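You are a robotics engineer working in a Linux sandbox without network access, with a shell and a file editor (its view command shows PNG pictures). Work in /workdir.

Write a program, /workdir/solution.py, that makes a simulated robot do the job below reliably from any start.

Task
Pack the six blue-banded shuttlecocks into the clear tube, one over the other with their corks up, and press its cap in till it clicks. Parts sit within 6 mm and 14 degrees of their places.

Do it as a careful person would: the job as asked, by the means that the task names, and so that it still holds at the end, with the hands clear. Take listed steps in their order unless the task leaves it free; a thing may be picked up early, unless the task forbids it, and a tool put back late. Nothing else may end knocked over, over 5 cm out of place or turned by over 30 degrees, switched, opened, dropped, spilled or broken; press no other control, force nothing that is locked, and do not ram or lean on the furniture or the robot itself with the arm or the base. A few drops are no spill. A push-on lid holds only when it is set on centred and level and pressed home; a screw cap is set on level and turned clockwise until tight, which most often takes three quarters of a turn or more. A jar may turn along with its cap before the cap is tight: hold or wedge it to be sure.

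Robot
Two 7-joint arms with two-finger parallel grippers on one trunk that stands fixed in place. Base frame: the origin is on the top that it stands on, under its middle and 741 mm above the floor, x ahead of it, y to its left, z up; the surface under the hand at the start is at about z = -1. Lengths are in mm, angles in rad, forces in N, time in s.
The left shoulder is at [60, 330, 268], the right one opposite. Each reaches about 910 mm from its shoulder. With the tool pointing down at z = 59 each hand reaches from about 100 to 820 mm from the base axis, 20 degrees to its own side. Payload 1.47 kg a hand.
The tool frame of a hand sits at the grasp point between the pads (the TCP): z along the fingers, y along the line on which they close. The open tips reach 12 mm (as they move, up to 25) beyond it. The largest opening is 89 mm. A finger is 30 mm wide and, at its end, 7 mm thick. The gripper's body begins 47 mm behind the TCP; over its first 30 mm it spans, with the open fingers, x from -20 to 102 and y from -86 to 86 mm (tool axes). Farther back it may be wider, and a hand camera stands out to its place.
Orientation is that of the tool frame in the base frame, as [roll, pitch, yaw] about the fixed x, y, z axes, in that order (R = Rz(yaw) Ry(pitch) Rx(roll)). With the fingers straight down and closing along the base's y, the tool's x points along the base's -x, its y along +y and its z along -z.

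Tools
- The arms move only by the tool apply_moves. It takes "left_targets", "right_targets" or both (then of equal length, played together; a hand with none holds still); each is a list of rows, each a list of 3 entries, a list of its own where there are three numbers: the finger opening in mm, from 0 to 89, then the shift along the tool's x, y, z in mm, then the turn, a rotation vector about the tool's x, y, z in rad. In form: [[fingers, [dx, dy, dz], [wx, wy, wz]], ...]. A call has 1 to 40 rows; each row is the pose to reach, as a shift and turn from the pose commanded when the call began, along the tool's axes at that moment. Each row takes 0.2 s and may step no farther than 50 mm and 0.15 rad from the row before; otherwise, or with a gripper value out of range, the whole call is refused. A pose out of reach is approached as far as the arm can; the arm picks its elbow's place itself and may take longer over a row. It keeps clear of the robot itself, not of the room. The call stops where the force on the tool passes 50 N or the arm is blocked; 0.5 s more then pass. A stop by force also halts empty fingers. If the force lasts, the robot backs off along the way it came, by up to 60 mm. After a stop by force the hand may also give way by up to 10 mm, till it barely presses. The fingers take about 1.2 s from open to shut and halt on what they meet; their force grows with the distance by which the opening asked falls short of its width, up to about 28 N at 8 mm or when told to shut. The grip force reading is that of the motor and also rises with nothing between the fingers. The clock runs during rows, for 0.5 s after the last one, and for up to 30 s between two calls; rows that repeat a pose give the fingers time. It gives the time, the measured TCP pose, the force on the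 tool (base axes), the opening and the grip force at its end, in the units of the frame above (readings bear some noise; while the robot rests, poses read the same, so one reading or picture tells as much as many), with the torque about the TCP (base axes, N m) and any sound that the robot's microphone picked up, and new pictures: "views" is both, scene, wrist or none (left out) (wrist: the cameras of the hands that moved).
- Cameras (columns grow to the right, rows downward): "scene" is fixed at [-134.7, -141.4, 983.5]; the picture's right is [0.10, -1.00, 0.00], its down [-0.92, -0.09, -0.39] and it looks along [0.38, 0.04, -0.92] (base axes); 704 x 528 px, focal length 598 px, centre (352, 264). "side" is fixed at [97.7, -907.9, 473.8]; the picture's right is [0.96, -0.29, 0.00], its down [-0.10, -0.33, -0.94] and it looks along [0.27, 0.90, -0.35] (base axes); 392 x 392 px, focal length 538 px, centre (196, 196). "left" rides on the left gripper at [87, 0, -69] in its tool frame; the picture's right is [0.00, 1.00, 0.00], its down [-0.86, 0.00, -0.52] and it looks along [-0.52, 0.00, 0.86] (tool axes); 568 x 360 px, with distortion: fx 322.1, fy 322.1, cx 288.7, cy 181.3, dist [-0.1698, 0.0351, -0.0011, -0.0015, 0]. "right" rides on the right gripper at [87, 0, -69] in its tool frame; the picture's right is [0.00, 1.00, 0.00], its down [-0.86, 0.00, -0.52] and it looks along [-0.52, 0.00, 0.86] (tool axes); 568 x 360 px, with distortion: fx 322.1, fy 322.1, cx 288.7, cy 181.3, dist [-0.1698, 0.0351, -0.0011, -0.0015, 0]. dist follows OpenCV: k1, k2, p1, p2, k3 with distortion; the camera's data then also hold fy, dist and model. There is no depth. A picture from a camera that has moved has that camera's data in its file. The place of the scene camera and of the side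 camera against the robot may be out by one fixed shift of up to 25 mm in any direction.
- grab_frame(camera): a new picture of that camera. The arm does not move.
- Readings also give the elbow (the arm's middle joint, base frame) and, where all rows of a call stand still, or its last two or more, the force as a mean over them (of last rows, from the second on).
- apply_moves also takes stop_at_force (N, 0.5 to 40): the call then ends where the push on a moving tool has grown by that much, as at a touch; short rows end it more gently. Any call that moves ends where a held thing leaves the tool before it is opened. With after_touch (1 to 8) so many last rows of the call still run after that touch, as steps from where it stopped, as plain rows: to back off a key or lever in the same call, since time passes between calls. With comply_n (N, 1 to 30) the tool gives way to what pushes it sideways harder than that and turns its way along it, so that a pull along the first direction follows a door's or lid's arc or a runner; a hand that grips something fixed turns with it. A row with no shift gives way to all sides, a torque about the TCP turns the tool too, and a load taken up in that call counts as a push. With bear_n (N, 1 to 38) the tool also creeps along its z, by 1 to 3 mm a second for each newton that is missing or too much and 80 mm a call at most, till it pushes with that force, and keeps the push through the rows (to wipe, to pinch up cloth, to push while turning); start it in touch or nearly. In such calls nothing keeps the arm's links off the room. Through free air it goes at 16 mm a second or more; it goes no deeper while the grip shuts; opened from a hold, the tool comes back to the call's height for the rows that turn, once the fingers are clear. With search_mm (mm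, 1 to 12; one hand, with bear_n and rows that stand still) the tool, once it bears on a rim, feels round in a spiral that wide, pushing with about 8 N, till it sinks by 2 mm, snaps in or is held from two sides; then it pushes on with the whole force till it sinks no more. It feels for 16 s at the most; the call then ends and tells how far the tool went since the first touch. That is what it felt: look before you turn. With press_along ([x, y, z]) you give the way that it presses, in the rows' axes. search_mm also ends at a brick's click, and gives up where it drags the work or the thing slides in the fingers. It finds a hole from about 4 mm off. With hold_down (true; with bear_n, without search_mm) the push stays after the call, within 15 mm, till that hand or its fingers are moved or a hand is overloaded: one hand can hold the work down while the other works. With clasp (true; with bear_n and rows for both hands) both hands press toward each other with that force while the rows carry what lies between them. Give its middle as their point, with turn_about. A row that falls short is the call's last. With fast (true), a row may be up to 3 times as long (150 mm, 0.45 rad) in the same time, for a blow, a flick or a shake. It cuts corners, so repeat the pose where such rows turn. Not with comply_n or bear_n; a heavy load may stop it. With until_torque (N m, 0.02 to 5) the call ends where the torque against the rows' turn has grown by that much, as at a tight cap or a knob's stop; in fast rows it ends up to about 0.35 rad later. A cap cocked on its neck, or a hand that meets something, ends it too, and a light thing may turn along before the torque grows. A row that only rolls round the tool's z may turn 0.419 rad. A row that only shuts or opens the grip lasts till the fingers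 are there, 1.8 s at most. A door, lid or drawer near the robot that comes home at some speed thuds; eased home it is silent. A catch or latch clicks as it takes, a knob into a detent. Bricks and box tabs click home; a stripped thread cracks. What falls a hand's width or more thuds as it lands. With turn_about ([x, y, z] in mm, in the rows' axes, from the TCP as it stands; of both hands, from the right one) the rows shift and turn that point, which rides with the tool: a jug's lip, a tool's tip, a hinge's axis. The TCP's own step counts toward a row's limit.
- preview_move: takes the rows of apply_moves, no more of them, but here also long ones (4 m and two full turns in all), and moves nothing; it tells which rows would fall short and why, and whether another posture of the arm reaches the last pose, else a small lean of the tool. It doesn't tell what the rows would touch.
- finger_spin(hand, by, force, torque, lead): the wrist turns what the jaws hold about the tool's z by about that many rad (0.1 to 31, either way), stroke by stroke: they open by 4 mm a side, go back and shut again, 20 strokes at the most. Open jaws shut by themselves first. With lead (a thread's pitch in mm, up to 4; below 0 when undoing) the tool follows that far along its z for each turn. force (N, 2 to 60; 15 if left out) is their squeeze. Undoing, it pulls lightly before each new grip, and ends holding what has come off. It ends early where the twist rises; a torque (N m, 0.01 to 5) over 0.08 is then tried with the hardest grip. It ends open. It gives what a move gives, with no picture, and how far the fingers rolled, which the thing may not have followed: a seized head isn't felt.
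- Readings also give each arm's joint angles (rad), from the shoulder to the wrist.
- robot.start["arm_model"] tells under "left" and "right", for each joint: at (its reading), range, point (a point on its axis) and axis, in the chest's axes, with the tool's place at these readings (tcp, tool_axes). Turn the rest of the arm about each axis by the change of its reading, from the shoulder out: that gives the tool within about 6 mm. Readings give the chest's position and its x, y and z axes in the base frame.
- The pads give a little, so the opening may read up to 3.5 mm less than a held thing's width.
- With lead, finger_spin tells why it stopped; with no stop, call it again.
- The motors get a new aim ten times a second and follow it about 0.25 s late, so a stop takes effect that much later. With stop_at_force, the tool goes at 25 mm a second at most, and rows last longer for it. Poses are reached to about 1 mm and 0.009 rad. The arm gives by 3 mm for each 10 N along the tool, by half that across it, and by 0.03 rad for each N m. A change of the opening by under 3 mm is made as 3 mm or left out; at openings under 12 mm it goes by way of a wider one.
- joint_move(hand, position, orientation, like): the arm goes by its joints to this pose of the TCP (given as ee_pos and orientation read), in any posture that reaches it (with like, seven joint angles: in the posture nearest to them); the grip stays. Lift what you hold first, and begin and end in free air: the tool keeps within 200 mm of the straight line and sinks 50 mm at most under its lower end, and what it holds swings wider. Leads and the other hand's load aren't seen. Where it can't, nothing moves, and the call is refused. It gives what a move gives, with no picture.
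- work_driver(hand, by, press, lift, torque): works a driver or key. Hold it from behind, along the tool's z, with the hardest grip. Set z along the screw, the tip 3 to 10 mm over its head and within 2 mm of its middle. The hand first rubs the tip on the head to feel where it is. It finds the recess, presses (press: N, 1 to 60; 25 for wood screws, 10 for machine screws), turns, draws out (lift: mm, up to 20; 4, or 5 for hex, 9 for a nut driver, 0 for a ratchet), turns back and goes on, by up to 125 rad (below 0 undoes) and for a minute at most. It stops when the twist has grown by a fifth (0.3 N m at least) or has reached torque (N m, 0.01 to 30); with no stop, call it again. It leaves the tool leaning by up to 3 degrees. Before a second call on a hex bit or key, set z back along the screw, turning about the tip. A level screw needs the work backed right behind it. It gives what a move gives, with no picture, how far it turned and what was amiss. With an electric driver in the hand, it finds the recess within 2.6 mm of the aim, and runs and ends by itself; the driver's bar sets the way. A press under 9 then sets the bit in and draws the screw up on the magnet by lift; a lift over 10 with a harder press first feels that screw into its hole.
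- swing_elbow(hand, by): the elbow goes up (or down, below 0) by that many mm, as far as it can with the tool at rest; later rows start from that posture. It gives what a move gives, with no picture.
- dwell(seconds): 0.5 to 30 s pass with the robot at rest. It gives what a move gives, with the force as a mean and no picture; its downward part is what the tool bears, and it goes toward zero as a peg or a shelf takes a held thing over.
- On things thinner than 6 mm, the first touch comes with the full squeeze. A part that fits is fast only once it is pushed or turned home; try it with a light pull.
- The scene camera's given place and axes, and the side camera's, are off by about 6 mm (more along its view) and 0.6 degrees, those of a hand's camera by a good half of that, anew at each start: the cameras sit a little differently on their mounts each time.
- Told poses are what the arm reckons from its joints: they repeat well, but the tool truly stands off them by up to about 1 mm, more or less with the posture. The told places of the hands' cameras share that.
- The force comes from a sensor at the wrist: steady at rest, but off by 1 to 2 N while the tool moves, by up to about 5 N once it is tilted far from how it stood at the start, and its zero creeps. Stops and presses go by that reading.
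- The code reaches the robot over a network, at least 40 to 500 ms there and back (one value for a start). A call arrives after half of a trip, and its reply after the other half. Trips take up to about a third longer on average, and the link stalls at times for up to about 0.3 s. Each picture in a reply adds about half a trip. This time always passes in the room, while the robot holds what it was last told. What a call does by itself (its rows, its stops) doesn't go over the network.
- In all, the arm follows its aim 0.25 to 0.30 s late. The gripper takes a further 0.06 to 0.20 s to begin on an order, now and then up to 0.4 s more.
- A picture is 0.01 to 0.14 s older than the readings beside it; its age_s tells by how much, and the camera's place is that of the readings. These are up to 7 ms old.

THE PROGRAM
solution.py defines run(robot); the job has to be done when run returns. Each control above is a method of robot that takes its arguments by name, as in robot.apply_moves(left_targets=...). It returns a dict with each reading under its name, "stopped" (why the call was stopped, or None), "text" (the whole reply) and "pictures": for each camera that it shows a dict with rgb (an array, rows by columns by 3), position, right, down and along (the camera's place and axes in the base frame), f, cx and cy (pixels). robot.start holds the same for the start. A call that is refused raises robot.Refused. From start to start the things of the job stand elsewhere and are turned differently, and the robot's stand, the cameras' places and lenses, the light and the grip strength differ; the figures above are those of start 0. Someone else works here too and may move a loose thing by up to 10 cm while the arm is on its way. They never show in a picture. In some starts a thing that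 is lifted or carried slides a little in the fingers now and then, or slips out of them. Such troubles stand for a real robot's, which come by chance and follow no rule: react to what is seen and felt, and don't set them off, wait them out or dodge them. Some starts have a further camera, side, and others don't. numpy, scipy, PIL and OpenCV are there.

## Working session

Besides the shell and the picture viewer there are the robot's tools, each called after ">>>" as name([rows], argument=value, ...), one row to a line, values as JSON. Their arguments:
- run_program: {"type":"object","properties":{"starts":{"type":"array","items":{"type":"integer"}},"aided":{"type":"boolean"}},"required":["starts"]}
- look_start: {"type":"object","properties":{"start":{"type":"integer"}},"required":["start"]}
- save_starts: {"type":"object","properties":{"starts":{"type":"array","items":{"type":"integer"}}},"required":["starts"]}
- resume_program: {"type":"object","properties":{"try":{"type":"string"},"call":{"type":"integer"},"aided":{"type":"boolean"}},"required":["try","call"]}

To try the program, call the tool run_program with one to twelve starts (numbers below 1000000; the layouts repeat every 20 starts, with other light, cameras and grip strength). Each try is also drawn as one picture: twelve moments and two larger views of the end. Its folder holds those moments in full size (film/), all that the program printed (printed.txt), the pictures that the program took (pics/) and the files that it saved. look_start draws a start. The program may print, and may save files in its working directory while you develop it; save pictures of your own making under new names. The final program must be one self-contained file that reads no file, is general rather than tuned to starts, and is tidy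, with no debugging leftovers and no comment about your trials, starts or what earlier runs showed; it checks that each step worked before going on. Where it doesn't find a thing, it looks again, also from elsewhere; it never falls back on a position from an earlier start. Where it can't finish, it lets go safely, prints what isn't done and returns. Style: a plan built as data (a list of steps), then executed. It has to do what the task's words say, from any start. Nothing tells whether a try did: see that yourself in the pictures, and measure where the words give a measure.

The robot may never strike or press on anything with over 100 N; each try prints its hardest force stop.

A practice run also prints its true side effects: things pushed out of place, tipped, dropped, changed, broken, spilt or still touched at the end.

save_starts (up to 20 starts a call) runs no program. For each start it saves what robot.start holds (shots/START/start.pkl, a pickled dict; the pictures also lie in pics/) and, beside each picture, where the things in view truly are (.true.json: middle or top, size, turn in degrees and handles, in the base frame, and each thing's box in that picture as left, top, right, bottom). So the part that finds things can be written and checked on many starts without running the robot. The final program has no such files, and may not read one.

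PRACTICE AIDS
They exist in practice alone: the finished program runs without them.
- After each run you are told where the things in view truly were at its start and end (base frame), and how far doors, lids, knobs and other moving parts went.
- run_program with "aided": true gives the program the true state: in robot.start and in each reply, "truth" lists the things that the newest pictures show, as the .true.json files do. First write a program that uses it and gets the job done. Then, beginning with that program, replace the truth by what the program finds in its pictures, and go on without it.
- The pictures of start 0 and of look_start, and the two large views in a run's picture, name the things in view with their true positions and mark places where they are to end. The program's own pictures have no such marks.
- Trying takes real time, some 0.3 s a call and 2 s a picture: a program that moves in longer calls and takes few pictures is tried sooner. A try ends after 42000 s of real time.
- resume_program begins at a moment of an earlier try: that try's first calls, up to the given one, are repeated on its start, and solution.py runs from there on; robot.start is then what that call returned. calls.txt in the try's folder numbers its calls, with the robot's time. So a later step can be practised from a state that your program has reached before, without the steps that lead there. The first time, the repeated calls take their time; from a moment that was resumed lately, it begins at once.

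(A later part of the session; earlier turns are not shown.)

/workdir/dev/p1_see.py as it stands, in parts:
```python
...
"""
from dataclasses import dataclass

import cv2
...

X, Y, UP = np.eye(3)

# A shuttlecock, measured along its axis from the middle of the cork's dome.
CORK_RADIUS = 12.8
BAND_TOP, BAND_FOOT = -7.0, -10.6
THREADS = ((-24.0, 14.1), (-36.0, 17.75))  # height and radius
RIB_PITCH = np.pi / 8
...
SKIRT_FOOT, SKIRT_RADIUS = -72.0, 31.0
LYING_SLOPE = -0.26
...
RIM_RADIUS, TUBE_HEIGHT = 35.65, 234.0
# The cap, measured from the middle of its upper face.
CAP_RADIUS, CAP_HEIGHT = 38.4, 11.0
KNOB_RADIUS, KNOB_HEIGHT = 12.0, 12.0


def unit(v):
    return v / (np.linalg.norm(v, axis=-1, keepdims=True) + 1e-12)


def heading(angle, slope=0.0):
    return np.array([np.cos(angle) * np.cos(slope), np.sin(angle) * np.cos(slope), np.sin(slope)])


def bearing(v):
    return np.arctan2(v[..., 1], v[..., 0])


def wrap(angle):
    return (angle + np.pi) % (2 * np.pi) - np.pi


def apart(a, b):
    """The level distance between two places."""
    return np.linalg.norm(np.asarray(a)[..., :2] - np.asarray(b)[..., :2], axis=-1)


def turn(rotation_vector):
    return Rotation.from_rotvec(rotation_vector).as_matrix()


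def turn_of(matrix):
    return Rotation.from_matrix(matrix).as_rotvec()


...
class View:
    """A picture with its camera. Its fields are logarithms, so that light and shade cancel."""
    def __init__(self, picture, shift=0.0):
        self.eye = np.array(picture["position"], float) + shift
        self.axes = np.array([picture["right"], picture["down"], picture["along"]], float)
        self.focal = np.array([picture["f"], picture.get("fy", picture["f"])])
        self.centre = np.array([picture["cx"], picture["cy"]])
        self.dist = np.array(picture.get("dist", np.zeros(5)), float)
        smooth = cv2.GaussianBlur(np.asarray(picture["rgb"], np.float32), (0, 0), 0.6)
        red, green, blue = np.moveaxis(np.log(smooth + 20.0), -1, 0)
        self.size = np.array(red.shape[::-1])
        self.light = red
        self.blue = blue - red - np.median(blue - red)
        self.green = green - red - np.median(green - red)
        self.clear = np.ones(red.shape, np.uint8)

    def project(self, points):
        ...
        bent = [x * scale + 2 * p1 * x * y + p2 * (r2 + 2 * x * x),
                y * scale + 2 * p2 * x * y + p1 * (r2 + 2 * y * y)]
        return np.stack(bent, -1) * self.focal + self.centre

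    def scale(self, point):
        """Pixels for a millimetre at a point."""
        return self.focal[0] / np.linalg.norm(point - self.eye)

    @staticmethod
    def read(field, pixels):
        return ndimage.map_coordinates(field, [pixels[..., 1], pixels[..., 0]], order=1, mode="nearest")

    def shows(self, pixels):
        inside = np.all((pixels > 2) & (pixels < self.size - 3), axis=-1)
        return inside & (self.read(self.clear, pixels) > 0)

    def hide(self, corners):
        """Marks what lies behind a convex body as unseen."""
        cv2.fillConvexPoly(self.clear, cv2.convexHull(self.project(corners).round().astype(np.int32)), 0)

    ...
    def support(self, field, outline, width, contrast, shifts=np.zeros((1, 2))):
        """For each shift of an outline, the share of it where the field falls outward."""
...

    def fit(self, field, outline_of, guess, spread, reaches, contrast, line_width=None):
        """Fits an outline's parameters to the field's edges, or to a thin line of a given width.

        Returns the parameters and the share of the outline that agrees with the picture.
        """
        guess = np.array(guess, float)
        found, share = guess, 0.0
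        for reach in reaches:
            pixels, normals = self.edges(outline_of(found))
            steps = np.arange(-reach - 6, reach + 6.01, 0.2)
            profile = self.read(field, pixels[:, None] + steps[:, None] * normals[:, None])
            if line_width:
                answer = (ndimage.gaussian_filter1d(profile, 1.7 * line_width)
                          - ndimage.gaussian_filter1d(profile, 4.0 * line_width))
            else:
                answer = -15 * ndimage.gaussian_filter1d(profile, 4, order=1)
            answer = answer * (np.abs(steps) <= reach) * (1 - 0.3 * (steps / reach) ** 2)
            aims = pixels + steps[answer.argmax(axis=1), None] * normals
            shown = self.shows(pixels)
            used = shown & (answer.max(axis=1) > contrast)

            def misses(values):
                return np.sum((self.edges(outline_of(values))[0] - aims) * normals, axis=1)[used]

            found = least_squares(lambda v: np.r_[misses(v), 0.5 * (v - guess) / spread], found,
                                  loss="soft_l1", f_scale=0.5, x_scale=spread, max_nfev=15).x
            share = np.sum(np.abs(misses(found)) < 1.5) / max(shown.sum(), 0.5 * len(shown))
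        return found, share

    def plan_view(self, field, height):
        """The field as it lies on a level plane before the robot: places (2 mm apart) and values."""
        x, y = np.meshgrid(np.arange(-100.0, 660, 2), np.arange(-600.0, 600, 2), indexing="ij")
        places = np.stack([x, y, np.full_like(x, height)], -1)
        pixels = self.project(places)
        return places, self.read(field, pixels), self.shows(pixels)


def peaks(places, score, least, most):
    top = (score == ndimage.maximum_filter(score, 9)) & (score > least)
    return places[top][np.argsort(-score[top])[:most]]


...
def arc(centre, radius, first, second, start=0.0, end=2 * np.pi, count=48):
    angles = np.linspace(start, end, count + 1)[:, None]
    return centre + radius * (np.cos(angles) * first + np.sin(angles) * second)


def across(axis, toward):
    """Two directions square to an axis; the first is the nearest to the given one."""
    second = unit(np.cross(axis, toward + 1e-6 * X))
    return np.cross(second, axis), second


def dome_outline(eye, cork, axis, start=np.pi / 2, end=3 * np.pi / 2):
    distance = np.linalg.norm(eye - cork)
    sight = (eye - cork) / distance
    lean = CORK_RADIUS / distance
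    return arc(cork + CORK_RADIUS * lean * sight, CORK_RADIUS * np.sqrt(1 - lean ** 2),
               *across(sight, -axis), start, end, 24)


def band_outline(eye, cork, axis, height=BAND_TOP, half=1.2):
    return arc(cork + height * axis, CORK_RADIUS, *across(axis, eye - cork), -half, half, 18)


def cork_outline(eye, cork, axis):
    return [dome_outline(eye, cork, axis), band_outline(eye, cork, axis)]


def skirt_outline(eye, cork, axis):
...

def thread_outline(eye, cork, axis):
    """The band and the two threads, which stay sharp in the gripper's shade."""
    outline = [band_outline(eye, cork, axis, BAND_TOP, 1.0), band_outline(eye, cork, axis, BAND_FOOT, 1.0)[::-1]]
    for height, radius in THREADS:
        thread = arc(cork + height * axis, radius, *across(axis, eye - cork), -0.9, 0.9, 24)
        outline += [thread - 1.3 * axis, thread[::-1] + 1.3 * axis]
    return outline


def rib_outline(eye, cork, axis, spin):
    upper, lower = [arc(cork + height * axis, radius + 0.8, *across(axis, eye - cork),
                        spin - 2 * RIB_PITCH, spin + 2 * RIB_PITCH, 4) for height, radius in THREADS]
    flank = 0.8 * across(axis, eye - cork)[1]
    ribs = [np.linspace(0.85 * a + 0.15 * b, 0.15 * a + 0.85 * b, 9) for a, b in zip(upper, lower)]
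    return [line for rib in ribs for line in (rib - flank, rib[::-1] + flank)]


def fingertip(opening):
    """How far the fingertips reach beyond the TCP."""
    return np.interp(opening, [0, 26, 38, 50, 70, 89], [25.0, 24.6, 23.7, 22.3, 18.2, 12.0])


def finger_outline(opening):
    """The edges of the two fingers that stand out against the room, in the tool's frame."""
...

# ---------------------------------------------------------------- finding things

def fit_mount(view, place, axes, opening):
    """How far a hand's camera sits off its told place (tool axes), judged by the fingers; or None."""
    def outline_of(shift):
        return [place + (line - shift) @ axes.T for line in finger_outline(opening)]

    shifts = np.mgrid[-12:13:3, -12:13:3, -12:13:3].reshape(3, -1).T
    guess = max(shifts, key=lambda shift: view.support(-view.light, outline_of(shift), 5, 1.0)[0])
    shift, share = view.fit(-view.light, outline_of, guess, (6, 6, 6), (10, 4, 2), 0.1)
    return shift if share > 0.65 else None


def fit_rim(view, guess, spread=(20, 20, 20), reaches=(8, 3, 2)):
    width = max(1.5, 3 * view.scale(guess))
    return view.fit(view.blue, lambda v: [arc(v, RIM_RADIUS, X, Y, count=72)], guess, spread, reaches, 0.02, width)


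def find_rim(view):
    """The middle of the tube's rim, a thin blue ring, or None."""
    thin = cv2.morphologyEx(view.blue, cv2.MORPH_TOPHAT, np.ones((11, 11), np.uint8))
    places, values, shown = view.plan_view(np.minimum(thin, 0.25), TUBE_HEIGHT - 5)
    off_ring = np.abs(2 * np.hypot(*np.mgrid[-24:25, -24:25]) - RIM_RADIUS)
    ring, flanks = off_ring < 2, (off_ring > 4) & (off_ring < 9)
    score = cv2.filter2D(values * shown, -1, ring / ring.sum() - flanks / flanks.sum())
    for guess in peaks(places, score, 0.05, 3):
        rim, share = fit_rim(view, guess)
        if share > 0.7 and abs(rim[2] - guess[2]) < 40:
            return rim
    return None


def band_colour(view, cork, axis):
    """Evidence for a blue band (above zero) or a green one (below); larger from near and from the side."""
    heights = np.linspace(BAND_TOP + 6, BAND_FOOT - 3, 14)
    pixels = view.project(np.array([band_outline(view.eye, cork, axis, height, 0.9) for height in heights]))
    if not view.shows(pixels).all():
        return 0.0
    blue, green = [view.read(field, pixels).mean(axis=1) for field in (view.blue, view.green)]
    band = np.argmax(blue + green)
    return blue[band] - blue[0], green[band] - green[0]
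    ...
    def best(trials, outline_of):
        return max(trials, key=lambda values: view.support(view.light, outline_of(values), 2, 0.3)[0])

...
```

View /workdir/tmp/a.png

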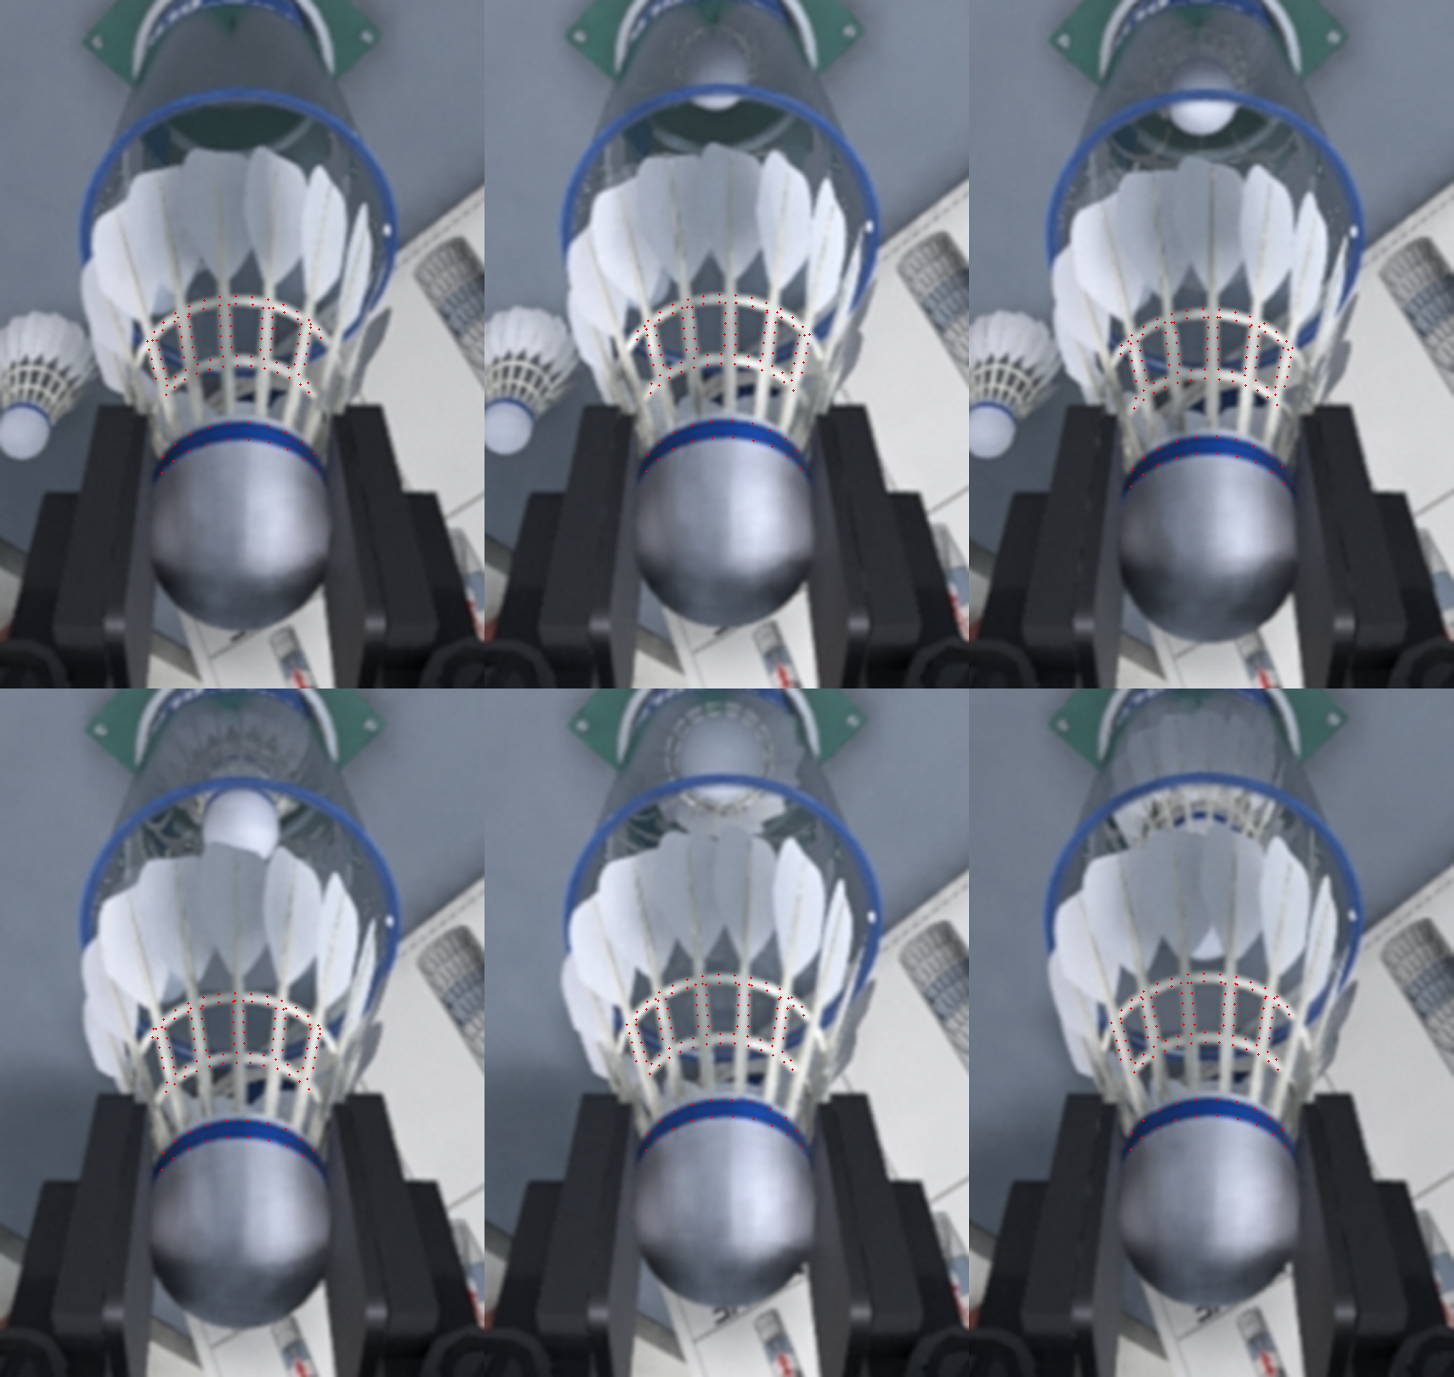

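```bash
cd /workdir/dev && python - <<'E'
s=open('p1_see.py').read()
s=s.replace('radius + 0.8,','radius + 0.9,')
s=s.replace('''# The cap, measured from the middle of its upper face.
CAP_RADIUS, CAP_HEIGHT = 38.4, 11.0
KNOB_RADIUS, KNOB_HEIGHT = 12.0, 12.0
''','''FIRST_CORK, STACK_PITCH = -152.0, 25.5
# The cap, measured from the middle of its edge: over the table, over the rim, and up to its face.
CAP_RADIUS, CAP_HEIGHT, CAP_SEAT, CAP_FACE = 38.1, 9.5, 3.0, 3.0
''')
s=s.replace('''        self.clear = np.ones''','''        self.clear = np.ones''')
a=s.index('# ---------------------------------------------------------------- finding things')
s=s[:a]+'''# ---------------------------------------------------------------- finding things

@dataclass(eq=False)
class Shuttle:
    cork: np.ndarray
    axis: np.ndarray  # from the skirt to the cork
    blueness: float = 0.0

    def at(self, height):
        return self.cork + height * self.axis

    @property
    def stands(self):
        return self.axis[2] > 0.7


@dataclass
class Hold:
    """How a thing sits in the fingers: its place in the tool's frame and its swing about the closing line."""
    point: np.ndarray
    pitch: float
    skew: float = 0.0

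    @property
    def axis(self):
        return -unit(np.array([np.sin(self.pitch), self.skew, np.cos(self.pitch)]))


def fit_mount(view, place, axes, opening):
    """How far a hand's camera sits off its told place (tool axes), judged by the fingers; or None."""
    def outline_of(shift):
        return [place + (line - shift) @ axes.T for line in finger_outline(opening)]

    shifts = np.mgrid[-12:13:3, -12:13:3, -12:13:3].reshape(3, -1).T
    guess = view.best(-view.light, outline_of, shifts, 5, 1.0)
    shift, share = view.fit(-view.light, outline_of, guess, (6, 6, 6), (10, 4, 2), 0.1)
    return shift if share > 0.65 else None


def fit_rim(view, guess, spread):
    """The middle of the tube's rim, a thin blue ring, near a guess; or None."""
    rim, share = view.fit(view.blue, lambda v: [arc(v, RIM_RADIUS, X, Y, count=72)], guess, spread, (10, 3, 2),
                          0.02, line_width=max(1.5, 3 * view.scale(guess)))
    return rim if share > 0.65 and abs(rim[2] - guess[2]) < 40 else None


def find_rim(view):
    thin = cv2.morphologyEx(view.blue, cv2.MORPH_TOPHAT, np.ones((11, 11), np.uint8))
    places, values, shown = view.plan_view(np.minimum(thin, 0.25), TUBE_HEIGHT - 5)
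    off_ring = np.abs(CELL * np.hypot(*np.mgrid[-24:25, -24:25]) - RIM_RADIUS)
    ring, flanks = off_ring < 2, (off_ring > 4) & (off_ring < 9)
    score = cv2.filter2D(values * shown, -1, ring / ring.sum() - flanks / flanks.sum())
    rims = (fit_rim(view, guess, (20, 20, 20)) for guess in peaks(places, score, 0.05, 3))
    return next((rim for rim in rims if rim is not None), None)


def find_open_table(views, table):
    """For each cell of the plan, how far it is from the pale boards and from all that was not seen."""
    votes = 0.0
    for view in views:
        _, paleness, shown = view.plan_view(view.light - np.median(view.light) - 2 * view.blue, table)
        pale = cv2.morphologyEx(np.uint8(paleness > 0.45), cv2.MORPH_CLOSE, disc(5))
        votes = votes + shown * (0.55 - pale)
    blocked = cv2.morphologyEx(np.uint8(votes <= 0), cv2.MORPH_CLOSE, disc(5))
    blocked = cv2.morphologyEx(np.uint8(ndimage.binary_fill_holes(blocked)), cv2.MORPH_OPEN, disc(25))
    return CELL * (ndimage.distance_transform_edt(1 - blocked) - ndimage.distance_transform_edt(blocked))


def band_colour(view, cork, axis):
    """Evidence for a blue band (above zero) or a green one (below); larger from near and from the side."""
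    heights = np.linspace(BAND_TOP + 6, BAND_FOOT - 3, 14)
    pixels = view.project(np.array([band_outline(view.eye, cork, axis, height, 0.9) for height in heights]))
    if not view.shows(pixels).all():
        return 0.0
    blue, green = [view.read(field, pixels).mean(axis=1) for field in (view.blue, view.green)]
    return (blue - green)[np.argmax(blue + green)] - (blue - green)[0]


def shuttle_score(view, cork, axis, reach=4):
    """How well a shuttlecock near this pose explains the picture, and the cork's best level place."""
    scale = view.scale(cork)
    moves = level_moves(reach, 2)
    shifts = view.project(cork + moves) - view.project(cork)
    head = view.support(view.light, cork_outline(view.eye, cork, axis), 1 + 1.5 * scale, 0.2, shifts)
    skirt = view.support(view.light, skirt_outline(view.eye, cork, axis), 1 + 4 * scale, 0.2, shifts)
    score = (head + skirt + np.minimum(head, skirt)) / 3
    return score.max(), cork + moves[score.argmax()]


def bright_spots(view, height):
    places, light, shown = view.plan_view(view.light, height)
    spot = cv2.GaussianBlur(light, (0, 0), 3.5) - cv2.GaussianBlur(light, (0, 0), 6)
    return peaks(places, spot * shown, 0.02, 80)


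def find_shuttles(views, room, lying_too):
    """The shuttlecocks on the table: those guesses on which the views agree best."""
    rests = [(-SKIRT_FOOT, [UP])]
    if lying_too:
        rests.append((CORK_RADIUS, [heading(angle, LYING_SLOPE) for angle in BEARINGS]))
    guesses = []
    for view, (height, axes) in itertools.product(views, rests):
        for spot in filter(room.is_open, bright_spots(view, room.table + height)):
            axis = view.best(view.light, lambda a: shuttle_outline(view.eye, spot, a), axes, 3, 0.2)
            score, cork = shuttle_score(view, spot, axis)
            if score > 0.6:
                seen = [(other, *shuttle_score(other, cork, axis)) for other in views]
                votes = sum(max(score - 0.5, 0) for _, score, _ in seen)
                blueness = sum(band_colour(other, place, axis) for other, score, place in seen if score > 0.6)
                guesses.append((votes, view, Shuttle(cork, axis, blueness)))
    found = []
    for votes, view, shuttle in sorted(guesses, key=lambda guess: -guess[0]):
        if votes > 0.4 and not any(view.overlap(shuttle.at(-35), other.at(-35), 30) for other in found):
            found.append(shuttle)
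            shuttle.votes = votes  #dev
    return found


def fit_shuttle(view, shuttle):
    """The shuttlecock as a close look shows it, or None if it is not there."""
    start = shuttle_score(view, shuttle.cork, shuttle.axis, reach=14)[1]
    if shuttle.stands:
        axis = UP
        cork, _ = view.fit(view.light, lambda v: cork_outline(view.eye, v, UP), start, (5, 5, 0.3), (6, 3, 2), 0.05)
    else:
        found, _ = view.fit(view.light, lambda v: shuttle_outline(view.eye, v[:3], heading(*v[3:])),
                            np.r_[start, bearing(shuttle.axis), LYING_SLOPE], (5, 5, 0.3, 0.2, 0.02), (14, 6, 3), 0.05)
        cork, axis = found[:3], heading(*found[3:])
    blueness = band_colour(view, cork, axis)
    print("      fit", cork, cork - shuttle.cork, np.round([bearing(axis), shuttle_score(view, cork, axis, 0)[0], blueness], 2).tolist())  #dev
    if shuttle_score(view, cork, axis, reach=0)[0] > 0.45 and abs(blueness) > 0.08:
        return Shuttle(cork, axis, blueness)
    return None


def fit_held_shuttle(view, place, axes, hold):
    """How the shuttlecock sits in the fingers now, or None if the picture does not show it."""
    def posed(values):
        return view.eye, place + axes @ values[:3], axes @ Hold(values[:3], *values[3:5]).axis

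    def threads(values):
        return thread_outline(*posed(values))

    def ribs(values):
        return rib_outline(*posed(values), values[5])

    slides = [np.r_[hold.point + slide * X, hold.pitch, 0, 0] for slide in np.arange(-18, 18, 0.7)]
    guess = view.best(view.light, lambda v: threads(v)[:2], slides, 2, 0.5)
    swings = [guess + [slide - 17 * swing, 0, 0, swing, 0, 0]
              for swing in np.arange(-0.4, 0.4, 0.02) for slide in np.arange(-2.1, 2.2, 0.7)]
    guess = view.best(view.light, threads, swings, 2, 0.3)
    guess, _ = view.fit(view.light, threads, guess, (3, 1, 0.5, 0.1, 0.01, 1), (3,), 0.05)
    spins = [np.r_[guess[:5], spin] for spin in np.linspace(-0.5, 0.5, 12) * RIB_PITCH]
    found, share = view.fit(view.light, lambda v: threads(v) + ribs(v), view.best(view.light, ribs, spins, 2, 0.3),
                            (5, 1, 5, 0.1, 0.02, 0.2), (3, 2, 2), 0.05)
    print("      held", found[:3], found[3:] * 57.3, round(share, 2))  #dev
    return Hold(found[:3], *found[3:5]) if share > 0.6 else None


def find_top_cork(view, rim):
    """The uppermost cork in the tube, seen from straight above; or None if there is none."""
    def outline_of(cork):
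        return [dome_outline(view.eye, cork, X, 0, 2 * np.pi)]

    moves, trials = level_moves(21, 1.5), []
    for centre in rim + np.arange(FIRST_CORK, 30, STACK_PITCH / 2)[:, None] * UP:
        score = view.support(view.light, outline_of(centre), 2, 0.3, view.project(centre + moves) - view.project(centre))
        trials.append((score.max(), centre + moves[score.argmax()]))
    score, guess = max(trials, key=lambda trial: trial[0])
    cork, share = view.fit(view.light, outline_of, guess, (5, 5, 30), (3, 2, 2), 0.03)
    print("      top", cork - rim, round(score, 2), round(share, 2))  #dev
    return cork if score > 0.5 and share > 0.6 else None


def fit_cap(view, guess, spread, axis=UP, hinge=X):
    """The cap's middle and its lean about a hinge, near a guess; or None."""
    def outline_of(values, radius=CAP_RADIUS):
        return [arc(values[:3], radius, *across(turn(values[3] * hinge) @ axis, hinge))]

    moves = level_moves(15, 3)
    shifts = view.project(guess + moves) - view.project(guess)
    score = view.support(view.blue, outline_of(np.r_[guess, 0]), 1 + 3 * view.scale(guess), 0.5, shifts)
    found, share = view.fit(view.blue, outline_of, np.r_[guess + moves[score.argmax()], 0], spread, (12, 4, 2), 0.05)
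    pixels = view.project(outline_of(found, 27)[0])
    face = view.read(view.blue, pixels[view.shows(pixels)])
    print("      cap", found[:3], found[:3] - guess, round(found[3] * 57.3, 1), round(share, 2), len(face) and round(float(np.median(face)), 2))  #dev
    return found if share > 0.6 and np.sum(face > 0.3) > 0.6 * len(face) else None


def find_cap(views, room):
    """The middle of the cap on the table, or None."""
    radius = CELL * np.hypot(*np.mgrid[-26:27, -26:27])
    face, surround = radius < CAP_RADIUS - 4, (radius > CAP_RADIUS + 5) & (radius < CAP_RADIUS + 13)
    votes = 0.0
    for view in views:
        places, blue, shown = view.plan_view(np.clip(view.blue / 0.2 - 1.2, 0, 1), room.table + CAP_HEIGHT)
        score = cv2.filter2D(blue * shown, -1, face / face.sum() - 2 * surround / surround.sum())
        votes = votes + np.maximum(score - 0.4, 0)
    print("      cap votes", [(p[:2].tolist(), round(float(votes[cell_of(p)]), 2)) for p in peaks(places, votes, 0.05, 3)])  #dev
    return next(filter(room.is_open, peaks(places, votes, 0.35, 3)), None)
'''
s=s.replace('from dataclasses import dataclass\n','import itertools\nfrom dataclasses import dataclass\nfrom typing import Callable\n')
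s=s.replace('X, Y, UP = np.eye(3)\n','''X, Y, UP = np.eye(3)
BEARINGS = np.linspace(0, 2 * np.pi, 24, endpoint=False)
# The plan of the table before the robot: the size of a cell, and its first and last corner.
CELL, PLAN_FROM, PLAN_TO = 2.0, np.array([-100.0, -620.0]), np.array([700.0, 600.0])
''')
s=s.replace('''        """The field as it lies on a level plane before the robot: places (2 mm apart) and values."""
        x, y = np.meshgrid(np.arange(-100.0, 660, 2), np.arange(-600.0, 600, 2), indexing="ij")
''','''        """The field as it lies on a level plane: the cells' places, their values and whether they are seen."""
        x, y = np.meshgrid(*[np.arange(*ends, CELL) for ends in zip(PLAN_FROM, PLAN_TO)], indexing="ij")
''')
s=s.replace('''    def fit(self, field''','''    def best(self, field, outline_of, trials, width, contrast):
        return max(trials, key=lambda trial: self.support(field, outline_of(trial), width, contrast)[0])

    def fit(self, field''')
s=s.replace('''    @staticmethod
    def read''','''    def overlap(self, first, second, size):
        return np.linalg.norm(self.project(first) - self.project(second)) < size * self.scale(first)

    @staticmethod
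    def read''')
s=s.replace('''def peaks(''','''def cell_of(places):
    cells = (np.clip(places[..., :2], PLAN_FROM, PLAN_TO - CELL) - PLAN_FROM) / CELL
    return tuple(np.moveaxis(cells.astype(int), -1, 0))


def disc(radius):
    return cv2.getStructuringElement(cv2.MORPH_ELLIPSE, (2 * radius + 1, 2 * radius + 1))


def level_moves(reach, step):
    steps = np.arange(-reach, reach + step / 2, step)
    return np.array([(x, y, 0.0) for x in steps for y in steps])


def peaks(''')
s=s.replace('''def thread_outline''','''def shuttle_outline(eye, cork, axis):
    return cork_outline(eye, cork, axis) + skirt_outline(eye, cork, axis)


def thread_outline''')
open('p1_see.py','w').write(s)
E
cat > p2_move.py <<'E'


# ---------------------------------------------------------------- the arms

# Balls that cover a hand, in the tool's frame: x, y, z and radius.
HAND_BALLS = np.array([(0, -26, 10, 15), (0, 26, 10, 15), (0, -36, -25, 18), (0, 36, -25, 18), (0, -52, -65, 26),
                       (0, 52, -65, 26), (0, 0, -80, 40), (0, 0, -115, 58), (0, 0, -175, 50), (0, 0, -240, 55),
                       (55, 0, -90, 25), (87, 0, -69, 24)], float)
WRIST_BEHIND, WRIST_ASIDE = 247.0, 76.0
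FOREARM_SLOPE, MOST_ROLL = -0.8, 2.5


class Setback(Exception):
    """A step went wrong; it may be tried again after a new look."""


def pose_of(place, facing, tilt=0.0):
    """A pose: the TCP's place, the bearing of the camera's side, and the fingers' lean toward that side."""
    return np.r_[place, facing, tilt]


def axes_of(pose):
    facing, tilt = pose[3:]
    return np.column_stack([heading(facing, tilt), heading(facing - np.pi / 2), heading(facing, tilt - np.pi / 2)])


def pose_with(point, place, facing, tilt=0.0):
    """The pose that brings a point of the tool's frame to a place."""
    return pose_of(place - axes_of(pose_of(place, facing, tilt)) @ point, facing, tilt)


def raised(pose, by):
    return pose_of(pose[:3] + by * UP, *pose[3:])


def drawn_back(pose, by):
    return pose_with(by * UP, pose[:3], *pose[3:])


class Hand:
    def __init__(self, robot, side):
        self.robot, self.side = robot, side
        model = robot.start["arm_model"][side]
        self.shoulder = np.add(model["point"][1], robot.start["chest position"])
        self.mounts = []
        roll = robot.start[f"{side}_joint angles"][6] * np.sign(model["axis"][6][2])
        self.note(robot.start, self.reach_bearing(robot.start[f"{side}_ee_pos"]) + roll)
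        self.opening = min(self.width, 89.0)

    def note(self, reply, facing):
        self.place = np.array(reply[f"{self.side}_ee_pos"], float)
        self.axes = Rotation.from_euler("xyz", reply[f"{self.side}_orientation"]).as_matrix()
        self.width = float(reply[f"{self.side}_gripper_width"])
        self.elbow_swing = reply[f"{self.side}_joint angles"][2]
        facing += wrap(bearing(self.axes[:, 1]) + np.pi / 2 - facing)
        self.pose = pose_of(self.place, facing, np.arcsin(self.axes[2, 0]))

    @property
    def holds(self):
        return self.width > self.opening + 2

    def reach_bearing(self, place):
        return bearing(place[:3] - self.shoulder)

    def unwound(self, pose):
        """The same pose, with its facing counted from the middle of the wrist's range."""
        middle = self.reach_bearing(pose)
        return pose_of(pose[:3], middle + wrap(pose[3] - middle), pose[4])

    def wrist(self, pose):
        """With the elbow up: about where the wrist is, and which way the forearm points."""
        along = axes_of(pose)[:, 2]
        behind = pose[:3] - WRIST_BEHIND * along
        forearm = heading(self.reach_bearing(behind), FOREARM_SLOPE)
        return behind - WRIST_ASIDE * across(along, forearm)[0], forearm

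    def strain(self, pose):
        """How far the wrist has to roll for a pose; infinite where the arm would be cramped or stretched."""
        wrist, forearm = self.wrist(pose)
        x, y, z = forearm @ axes_of(pose)
        roll = abs(np.arctan2(y, x))
        return roll if roll < MOST_ROLL and z < 0.9 and 125 < apart(wrist, self.shoulder) < 600 else np.inf

    def balls(self, pose):
        """Balls that cover the hand and the end of the forearm: x, y, z and radius."""
        wrist, forearm = self.wrist(pose)
        hand = np.c_[pose[:3] + HAND_BALLS[:, :3] @ axes_of(pose).T, HAND_BALLS[:, 3]]
        return np.vstack([hand, np.r_[wrist, 75], np.r_[wrist - 100 * forearm, 60]])

    def way(self, poses, step, swing):
        """Poses a row apart through the given ones, on arcs round the shoulder, with a rest at each."""
        way = [self.pose]
        for goal in map(self.unwound, poses):
            ends = np.array([[apart(p, self.shoulder), self.reach_bearing(p), *p[2:]] for p in (way[-1], goal)])
            change = (ends[1] - ends[0]) * [1, ends[:, 0].max(), 1, 1, 1]
            count = int(max(np.linalg.norm(change[:3]) / step, np.linalg.norm(change[3:]) / swing)) + 1
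            way += [np.r_[(self.shoulder + radius * heading(angle))[:2], rest]
                    for radius, angle, *rest in np.linspace(*ends, count + 1)[1:]] + [goal]
        return way[1:]

    def targets(self, way):
        rows = [[float(self.opening), ((pose[:3] - self.place) @ self.axes).tolist(),
                 turn_of(self.axes.T @ axes_of(pose)).tolist()] for pose in way]
        return {f"{self.side}_targets": rows}

    def reaches(self, *poses):
        return "would fall short" not in self.robot.preview_move(**self.targets(self.way(poses, 120, 0.6)))["text"]

    def move(self, *poses, step=40.0, **options):
        """Goes through the poses and returns the last reply. Any stop but a touch that was asked for is a setback."""
        way = self.way(poses, step, 0.13)
        for part in np.array_split(way, (len(way) + 39) // 40):
            reply = self.robot.apply_moves(**self.targets(part), **options)
            self.note(reply, (part[:, 3].min() + part[:, 3].max()) / 2)
            if reply["stopped"] and "as was asked" in reply["stopped"]:
                break
            if reply["stopped"] or "out of reach" in reply["text"]:
                raise Setback(reply["stopped"] or "a pose is out of reach")
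        return reply

    def grip(self, opening):
        self.opening = opening
        still = [float(opening), [0, 0, 0], [0, 0, 0]]
        self.note(self.robot.apply_moves(**{f"{self.side}_targets": [still, still]}), self.pose[3])

    def raise_elbow(self):
        if abs(self.elbow_swing) > 0.9:
            self.note(self.robot.swing_elbow(hand=self.side, by=200), self.pose[3])

    def look(self):
        """A view from the hand's camera, set right by the fingers in its first pictures."""
        picture = self.robot.grab_frame(camera=self.side)["pictures"][self.side]
        if len(self.mounts) < 3 and not self.holds:
            mount = fit_mount(View(picture), self.place, self.axes, self.width)
            self.mounts += [] if mount is None else [mount]
            print("      mount", mount)  #dev
        view = View(picture, self.axes @ np.median(self.mounts or [np.zeros(3)], axis=0))
        inner, tip = self.width / 2 - 1, fingertip(self.width) + 2
        finger = np.array([(x, inner + y, z) for x in (-17, 16) for y, z in ((0, tip), (10, tip), (0, -45), (32, -45))])
        for side in (1, -1):
            view.hide(self.place + (finger * [1, side, 1]) @ self.axes.T)
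        return view


# ---------------------------------------------------------------- the room

BOARD_SLOPE, BOARD_HEIGHT = 1.0, 245.0
# The robot's camera post as upright columns: x, y, radius and top.
POST = [(0, 0, 52, 62), (35, 3, 44, 100), (-30, 0, 45, 900)]


class Room:
    """What stands on the table, as last seen."""

    def __init__(self, rim, views, shoulders):
        self.rim, self.table = rim, rim[2] - TUBE_HEIGHT
        self.shuttles, self.cap = [], None
        self.open_table = find_open_table(views, self.table)
        self.fixtures = POST + [(*rim[:2], 38, rim[2] + 2), (*rim[:2], 45, self.table + 78)]
        self.fixtures += [(*shoulder[:2], *size) for shoulder in shoulders for size in ((64, 20), (52, 340))]

    def is_open(self, place):
        """Whether a loose thing can be at this place."""
        return self.open_table[cell_of(place)] > 5 and all(apart(place, fixed) > fixed[2] for fixed in self.fixtures)

    def columns(self, without):
        columns = list(self.fixtures)
        for shuttle in self.shuttles:
            if shuttle is not without:
                columns += [(*shuttle.at(height)[:2], radius, shuttle.at(height)[2] + radius)
                            for height, radius in ((0, 15), (-30, 22), (-60, 33))]
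        if self.cap is not None and self.cap is not without:
            columns.append((*self.cap[:2], CAP_RADIUS, self.table + 27))
        return np.array(columns)

    def clearance(self, balls, without):
        """The least gap between the balls and anything in the room but the table and one thing."""
        columns = self.columns(without)
        beside = apart(balls[:, None], columns) - columns[:, 2]
        above = balls[:, 2:3] - columns[:, 3]
        to_columns = np.hypot(np.maximum(beside, 0), np.maximum(above, 0)).min(axis=1)
        height = balls[:, 2] - self.table
        to_boards = np.maximum(height * np.cos(BOARD_SLOPE) + self.open_table[cell_of(balls)] * np.sin(BOARD_SLOPE),
                               height - BOARD_HEIGHT)
        return np.min(np.minimum(to_columns, to_boards) - balls[:, 3])
E
cat > p3_job.py <<'E'


# ---------------------------------------------------------------- the job

WANTED = 6
OPEN, LOOSE, ON_CORK, ON_KNOB = 45.0, 34.0, 22.0, 17.0  # finger openings
CORK_IN_TOOL = np.array([0.0, 0.0, 16.0])
CAP_IN_TOOL = np.array([0.0, 0.0, 30.0])
CAMERA_IN_TOOL = np.array([87.0, 0.0, -69.0])
HOVER, TRAVEL = 50.0, 112.0  # behind a grasp for a close look; over the rim for carrying
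MOST_PITCH, SLANT = 0.5, 0.95  # the largest tilt of the hand in the tube, and at the table
# From where the table is looked over: the hand, and how far to the left it goes.
LOOKOUTS = (("left", 170.0), ("right", -420.0), ("right", -110.0))


class Job:
    def __init__(self, robot):
        self.robot = robot
        self.hands = {side: Hand(robot, side) for side in ("left", "right")}
        self.hand = self.hands["right"]
        self.room = None
        self.scene_shift = None
        self.spots = []
        self.taken_at = None
        self.surveys = self.packed = 0
        self.top_cork = None
        self.capped = self.clicked = False

    # Getting about

    def above(self, pose):
        """The pose at carrying height over a given one, well out from both shoulders."""
        place = np.r_[pose[:2], max(pose[2], (self.room.rim[2] if self.room else TUBE_HEIGHT) + TRAVEL)]
        for hand in self.hands.values():
            place = place + max(190 - apart(place, hand.shoulder), 0) * heading(hand.reach_bearing(place))
        return pose_of(place, *pose[3:])

    def route(self, goal):
        """Up, across and down; a hand that leans far is set upright for the way across."""
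        start, end = self.above(self.hand.pose), self.above(goal)
        across_top = [pose_of(pose[:3], pose[3]) for pose in (start, end) if abs(pose[4]) > MOST_PITCH]
        return [start, *across_top, end, goal]

    def park(self):
        outward = 0.6 * np.sign(self.hand.shoulder[1])
        self.hand.move(*self.route(pose_of(self.hand.shoulder + 330 * heading(outward) + 150 * UP, outward)))

    def use(self, hand):
        if hand is not self.hand:
            self.park()
            self.hand = hand
        return hand

    def merit(self, hand, pose, thing):
        """How much room and ease a hand has on its way down to a pose; below zero where it can't go there."""
        strain = hand.strain(pose)
        if np.isinf(strain):
            return -1.0
        hover = drawn_back(pose, HOVER)
        way = [pose, *np.linspace(hover, self.above(hover), 4)[:3]]
        gap = self.room.clearance(np.vstack([hand.balls(step) for step in way]), thing)
        if gap < 2:
            return -1.0
        return 100 + min(gap, 25) - 3 * strain - 4 * (hand is not self.hand) - 0.02 * apart(pose, hand.shoulder)

    def hover_at_best(self, hands, options, thing):
        """Takes a hand to just short of the best of the poses (each with a cost) and returns that pose."""
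        rated = [(merit - cost, hand, pose) for hand in hands for pose, cost in options
                 if (merit := self.merit(hand, pose, thing)) > 0]
        for merit, hand, pose in sorted(rated, key=lambda entry: -entry[0])[:40]:
            self.use(hand)
            route = self.route(drawn_back(pose, HOVER))
            if hand.reaches(*route, pose):
                print("      chose", hand.side, pose[:3], np.round(pose[3:], 2).tolist(), round(merit), "of", len(rated), "gap", round(self.room.clearance(hand.balls(pose), thing)), "roll", round(hand.strain(pose), 1))  #dev
                hand.move(*route)
                return pose
        raise Setback("no hand has room to get there")

    # Looking

    def look_from_above(self):
        aside = 45.0 * ((self.surveys + 1) % 3 - 1)
        self.surveys += 1
        views = []
        for side, y in LOOKOUTS:
            hand = self.use(self.hands[side])
            hand.opening = OPEN
            hand.move(*self.route(pose_of([430 - abs(aside), y + aside, 440], 0.0, 0.2)))
            views.append(hand.look())
        return views

    def look_into_tube(self, rim):
        pose = pose_with(CAMERA_IN_TOOL, rim + 160 * UP, self.hand.reach_bearing(rim), 0.35)
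        near = apart(self.hand.pose, rim) < 70 and self.hand.pose[2] > rim[2] + 55
        self.hand.move(*([pose] if near else self.route(pose)))
        return self.hand.look()

    def find_tube(self, views, scene):
        rims = [rim for rim in map(find_rim, [*reversed(views), View(scene)]) if rim is not None]
        rim = find_rim(self.look_into_tube(rims[0])) if rims else None
        if rim is None:
            raise Setback("the tube is not to be seen")
        rim_in_scene = find_rim(View(scene))
        if rim_in_scene is not None and apart(rim_in_scene, rim) < 50:
            self.scene_shift = rim - rim_in_scene
        print("      rim", rim, rims, self.scene_shift)  #dev
        self.room = Room(rim, views, [hand.shoulder for hand in self.hands.values()])

    def inspect_tube(self):
        """Sees whether the cap is on the tube and, if it is not, how high the stack is."""
        rim = self.room.rim
        view = self.look_into_tube(rim)
        self.capped = fit_cap(view, rim + CAP_SEAT * UP, (5, 5, 5, 0.01)) is not None
        if not self.capped:
            self.top_cork = find_top_cork(view, rim)
            height = -np.inf if self.top_cork is None else self.top_cork[2] - rim[2]
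            self.packed = round(max((height - FIRST_CORK) / STACK_PITCH + 1, 0))
        return view

    def survey(self):
        """Looks over the table from several places and notes all that is on it."""
        views = self.look_from_above()
        scene = self.robot.grab_frame(camera="scene")["pictures"]["scene"]
        if self.room is None:
            self.find_tube(views, scene)
        views.append(self.inspect_tube())
        if self.scene_shift is not None:
            views.append(View(scene, self.scene_shift))
        room = self.room
        room.shuttles = find_shuttles(views, room, lying_too=self.surveys > 1)
        room.cap = None if self.capped else find_cap(views, room)
        if not self.spots:
            homes = [np.r_[shuttle.cork[:2], room.table] for shuttle in room.shuttles]
            self.spots = [(a + b) / 2 for a, b in itertools.combinations_with_replacement(homes, 2)]
        for s in room.shuttles: print("      shuttle", s.cork, s.axis, round(s.blueness, 2), round(s.votes, 2))  #dev

    # Shuttlecocks

    @staticmethod
    def grasps(shuttle):
        """The ways to take a shuttlecock by its cork: pose, cost and how it will sit in the fingers."""
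        if shuttle.stands:
            ways = [(facing, tilt, 40 * abs(tilt), Hold(CORK_IN_TOOL, -tilt))
                    for facing in BEARINGS for tilt in (0.0, -0.25, -0.45)]
        else:
            to_skirt, lying = bearing(-shuttle.axis), np.pi / 2 - LYING_SLOPE
            ways = [(to_skirt, SLANT, 0, Hold(np.array([-5.0, 0.0, 19.0]), lying - SLANT)),
                    (to_skirt, 0.0, 30, Hold(np.array([5.0, 0.0, 15.0]), lying)),
                    (to_skirt + np.pi, 0.0, 30, Hold(np.array([-5.0, 0.0, 15.0]), -lying))]
        return [(pose_with(hold.point, shuttle.cork, facing, tilt), cost, hold) for facing, tilt, cost, hold in ways]

    def take(self, pose, opening, width):
        """Goes down from the close look, shuts the fingers and checks that they hold a thing of that width."""
        hand = self.hand
        hand.move(drawn_back(pose, HOVER - 10), drawn_back(pose, 12), step=15)
        if hand.move(pose, step=2, stop_at_force=3)["stopped"]:
            hand.move(raised(hand.pose, 2))
        self.taken_at = hand.pose
        hand.grip(opening)
        if abs(hand.width - width) > 2.5:
            hand.grip(OPEN)
            raise Setback("the fingers did not shut on it as they should")

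    def pick_shuttle(self, shuttle):
        """Takes a shuttlecock if a close look shows its band blue, and returns how it is held."""
        pose = self.hover_at_best(self.hands.values(), [grasp[:2] for grasp in self.grasps(shuttle)], shuttle)
        seen = fit_shuttle(self.hand.look(), shuttle)
        if seen is None:
            raise Setback("a shuttlecock is not where it was")
        shuttle.cork, shuttle.axis, shuttle.blueness = seen.cork, seen.axis, seen.blueness
        if shuttle.blueness < 0:
            return None
        pose, _, hold = max(self.grasps(shuttle), key=lambda grasp: np.sum(axes_of(grasp[0]) * axes_of(pose)))
        self.take(pose, ON_CORK, 26.6)
        return hold

    def set_down(self, shuttle, hold):
        """Stands a held shuttlecock on a free spot, or else lays it where a slanted hand can take it."""
        stand = abs(hold.pitch) < SLANT + 0.1
        tilt = -hold.pitch if stand else np.sign(hold.pitch) * (np.pi / 2 - LYING_SLOPE) - hold.pitch
        options = []
        for spot, facing in itertools.product(self.spots, BEARINGS):
            axis = axes_of(pose_of(spot, facing, tilt)) @ hold.axis
            cork = spot - SKIRT_FOOT * UP if stand else spot + 35 * heading(bearing(axis)) + (CORK_RADIUS + 0.5) * UP
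            if apart(spot, self.room.rim) < 115 or self.room.clearance(np.r_[spot, 45][None], shuttle) < 15:
                continue
            next_grasp = self.grasps(Shuttle(cork, axis))[0][0]
            ease = 100 if stand else max(self.merit(hand, next_grasp, shuttle) for hand in self.hands.values())
            if ease > 0:
                options.append((pose_with(hold.point, cork, facing, tilt), 0.02 * apart(spot, self.hand.pose) - ease))
        pose = self.hover_at_best([self.hand], options, shuttle)
        self.let_go_at(raised(pose, 1.0))
        shuttle.cork, shuttle.axis = pose[:3] + axes_of(pose) @ hold.point, axes_of(pose) @ hold.axis

    def let_go_at(self, pose):
        self.hand.move(raised(pose, 12), step=15)
        self.hand.move(pose, step=2, stop_at_force=2)
        self.hand.grip(OPEN)
        self.hand.move(drawn_back(self.hand.pose, HOVER), step=15)

    def see_rim_past(self, view, corners):
        """The rim as the working hand sees it past what it holds."""
        view.hide(self.hand.place + corners @ self.hand.axes.T)
        rim = fit_rim(view, self.room.rim, (5, 5, 0.3))
        print("      rim off", None if rim is None else rim - self.room.rim)  #dev
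        return self.room.rim if rim is None else rim

    def insert(self, shuttle, hold):
        """Lines the held skirt up with the rim, lowers it as far as the fingers go into the tube and lets go."""
        hand, rim = self.hand, self.room.rim
        facing = hand.reach_bearing(rim)

        def cork_at(height):
            return pose_with(hold.point + SKIRT_FOOT * hold.axis, rim + (height + SKIRT_FOOT) * UP, facing, -hold.pitch)

        hand.move(*self.route(cork_at(96)))
        for _ in range(4):
            view = hand.look()
            hold = fit_held_shuttle(view, hand.place, hand.axes, hold) if hand.holds else None
            if hold is None:
                raise Setback("the shuttlecock is not to be seen in the fingers")
            if abs(hold.pitch) > MOST_PITCH:
                return self.set_down(shuttle, hold)
            hem = arc(hold.point + SKIRT_FOOT * hold.axis, SKIRT_RADIUS + 3, *across(hold.axis, X))
            rim = self.see_rim_past(view, np.vstack([hem, hold.point]))
            hand.move(cork_at(86))
            hand.move(cork_at(80))
            seat = FIRST_CORK + self.packed * STACK_PITCH
            lowest = max(seat + 1, -22 + 40 * abs(hold.pitch))
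            hand.move(cork_at(lowest), step=5, stop_at_force=2.5)
            if hand.pose[2] < cork_at(40)[2]:
                hand.grip(LOOSE)
                self.room.shuttles.remove(shuttle)
                hand.move(cork_at(50), step=20)
                hand.opening = OPEN
                self.inspect_tube()
                return None
            hand.move(raised(hand.pose, cork_at(96)[2] - hand.pose[2]), step=10)
        raise Setback("the skirt catches on the rim")

    def pack(self, count):
        """Packs blue-banded shuttlecocks, the nearest first, till the tube holds so many."""
        for _ in range(6):
            if self.packed >= count:
                return
            maybe_blue = [shuttle for shuttle in self.room.shuttles if shuttle.blueness > -0.08]
            if not maybe_blue:
                raise Setback("no further blue-banded shuttlecock is to be seen")
            shuttle = min(maybe_blue, key=lambda s: (s.blueness < 0.08, not s.stands, apart(s.cork, self.room.rim)))
            hold = self.pick_shuttle(shuttle)
            if hold is not None:
                place = self.insert if abs(hold.pitch) < MOST_PITCH else self.set_down
                place(shuttle, hold)
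        raise Setback("the stack does not grow")

    # The cap

    def set_cap(self):
        """Takes the cap by its knob and sets it on the tube, centred and level."""
        if self.capped:
            return
        cap, rim = self.room.cap, self.room.rim
        if cap is None:
            raise Setback("the cap is not to be seen")
        options = [(pose_with(CAP_IN_TOOL, cap, facing), 0) for facing in BEARINGS]
        facing = self.hover_at_best(self.hands.values(), options, cap)[3]
        hand = self.hand
        cap = fit_cap(hand.look(), cap, (5, 5, 0.3, 0.001))
        if cap is None:
            raise Setback("the cap is not where it was")
        self.take(pose_with(CAP_IN_TOOL, cap[:3], facing), ON_KNOB, 23.6)
        hold, facing = Hold((cap[:3] - hand.place) @ hand.axes, 0.0), hand.reach_bearing(rim)

        def cap_at(height):
            return pose_with(hold.point, rim + (CAP_SEAT + height) * UP, facing, -hold.pitch)

        print("      expect", hold.point)  #dev
        hand.move(*self.route(cap_at(90)))
        view = hand.look()
        seen = fit_cap(view, hand.place + hand.axes @ hold.point, (5, 1, 5, 0.1), hand.axes @ hold.axis, hand.axes[:, 1])
        if seen is None or not hand.holds:
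            raise Setback("the cap is not to be seen in the fingers")
        hold = Hold((seen[:3] - hand.place) @ hand.axes, hold.pitch + seen[3])
        print("      held cap", hold)  #dev
        rim = self.see_rim_past(view, arc(hold.point, CAP_RADIUS + 3, X, Y))
        hand.move(cap_at(25))
        hand.move(cap_at(16))
        hand.move(cap_at(-5), step=1, stop_at_force=3)
        print("      cap seat", hand.pose[2] - cap_at(0)[2])  #dev
        hand.grip(LOOSE)
        hand.move(cap_at(30), step=15)
        self.inspect_tube()
        if not self.capped:
            raise Setback("the cap is not on the tube")

    def press_cap(self):
        """Presses on the cap with a fingertip on either side of its knob, no harder than it takes to click."""
        self.set_cap()
        hand, rim = self.hand, self.room.rim
        hand.opening = LOOSE
        touch = pose_with(fingertip(LOOSE) * UP, rim + (CAP_SEAT + CAP_FACE) * UP, hand.reach_bearing(rim))
        hand.move(raised(touch, 35))
        hand.move(raised(touch, -3), step=2, stop_at_force=3)
        print("      touch", hand.pose[2] - touch[2])  #dev
        for force in (10, 16, 22, 30, 38):
            if not self.clicked:
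                text = hand.move(*[hand.pose] * 4, bear_n=force)["text"]
                self.clicked = "snap" in text or "click" in text
        hand.move(raised(touch, 5))  #dev
        hand.move(raised(touch, -5), step=.4, stop_at_force=2)  #dev
        print("      touch", hand.pose[2] - touch[2])  #dev
        hand.move(raised(touch, 35), step=15)
        self.inspect_tube()
        if not (self.capped and self.clicked):
            raise Setback("the cap has not clicked home")

    # Setbacks

    def free_hand(self):
        """Puts back what the hand still holds, and raises it."""
        if self.hand.holds and self.taken_at is not None:
            self.hand.move(*self.route(drawn_back(self.taken_at, HOVER)))
            self.let_go_at(self.taken_at)
        self.hand.move(self.above(self.hand.pose))
        self.hand.opening = OPEN


@dataclass
class Step:
    what: str
    action: Callable
    arguments: tuple = ()
    tries: int = 5


PLAN = [
    Step("look over the table", Job.survey),
    *[Step(f"pack shuttlecock {count}", Job.pack, (count,)) for count in range(1, WANTED + 1)],
    Step("set the cap on the tube", Job.set_cap),
    Step("press the cap in", Job.press_cap),
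    Step("take the hands away", Job.park),
]


def carry_out(job, step):
    """Does a step, with a new look after each setback, and tells whether it got done."""
    for attempt in range(step.tries):
        try:
            if attempt:
                job.free_hand()
                job.survey()
            step.action(job, *step.arguments)
            return True
        except (Setback, job.robot.Refused) as setback:
            print(f"{step.what}: {setback}")
    return False


def run(robot):
    job = Job(robot)
    for number, step in enumerate(PLAN):
        print("==", step.what)  #dev
        if not carry_out(job, step):
            with contextlib.suppress(Setback, robot.Refused):
                job.free_hand()
                job.park()
            print("Not done:", "; ".join(left.what for left in PLAN[number:]))
            return
    print("Done: the shuttlecocks are packed and the cap has clicked home.")
E
sed -i 's/^import itertools/import contextlib\nimport itertools/' p1_see.py
cat > build.sh <<'E'
#!/bin/sh
cd /workdir/dev
cat p1_see.py p2_move.py p3_job.py > sol.py
if [ "$1" = final ]; then grep -v '#dev$' sol.py > ../solution.py; else cat sol.py $@ logger.py > ../solution.py; fi
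E
chmod +x build.sh; ./build.sh; python -c "import sol"
```

```text
(no output)
```

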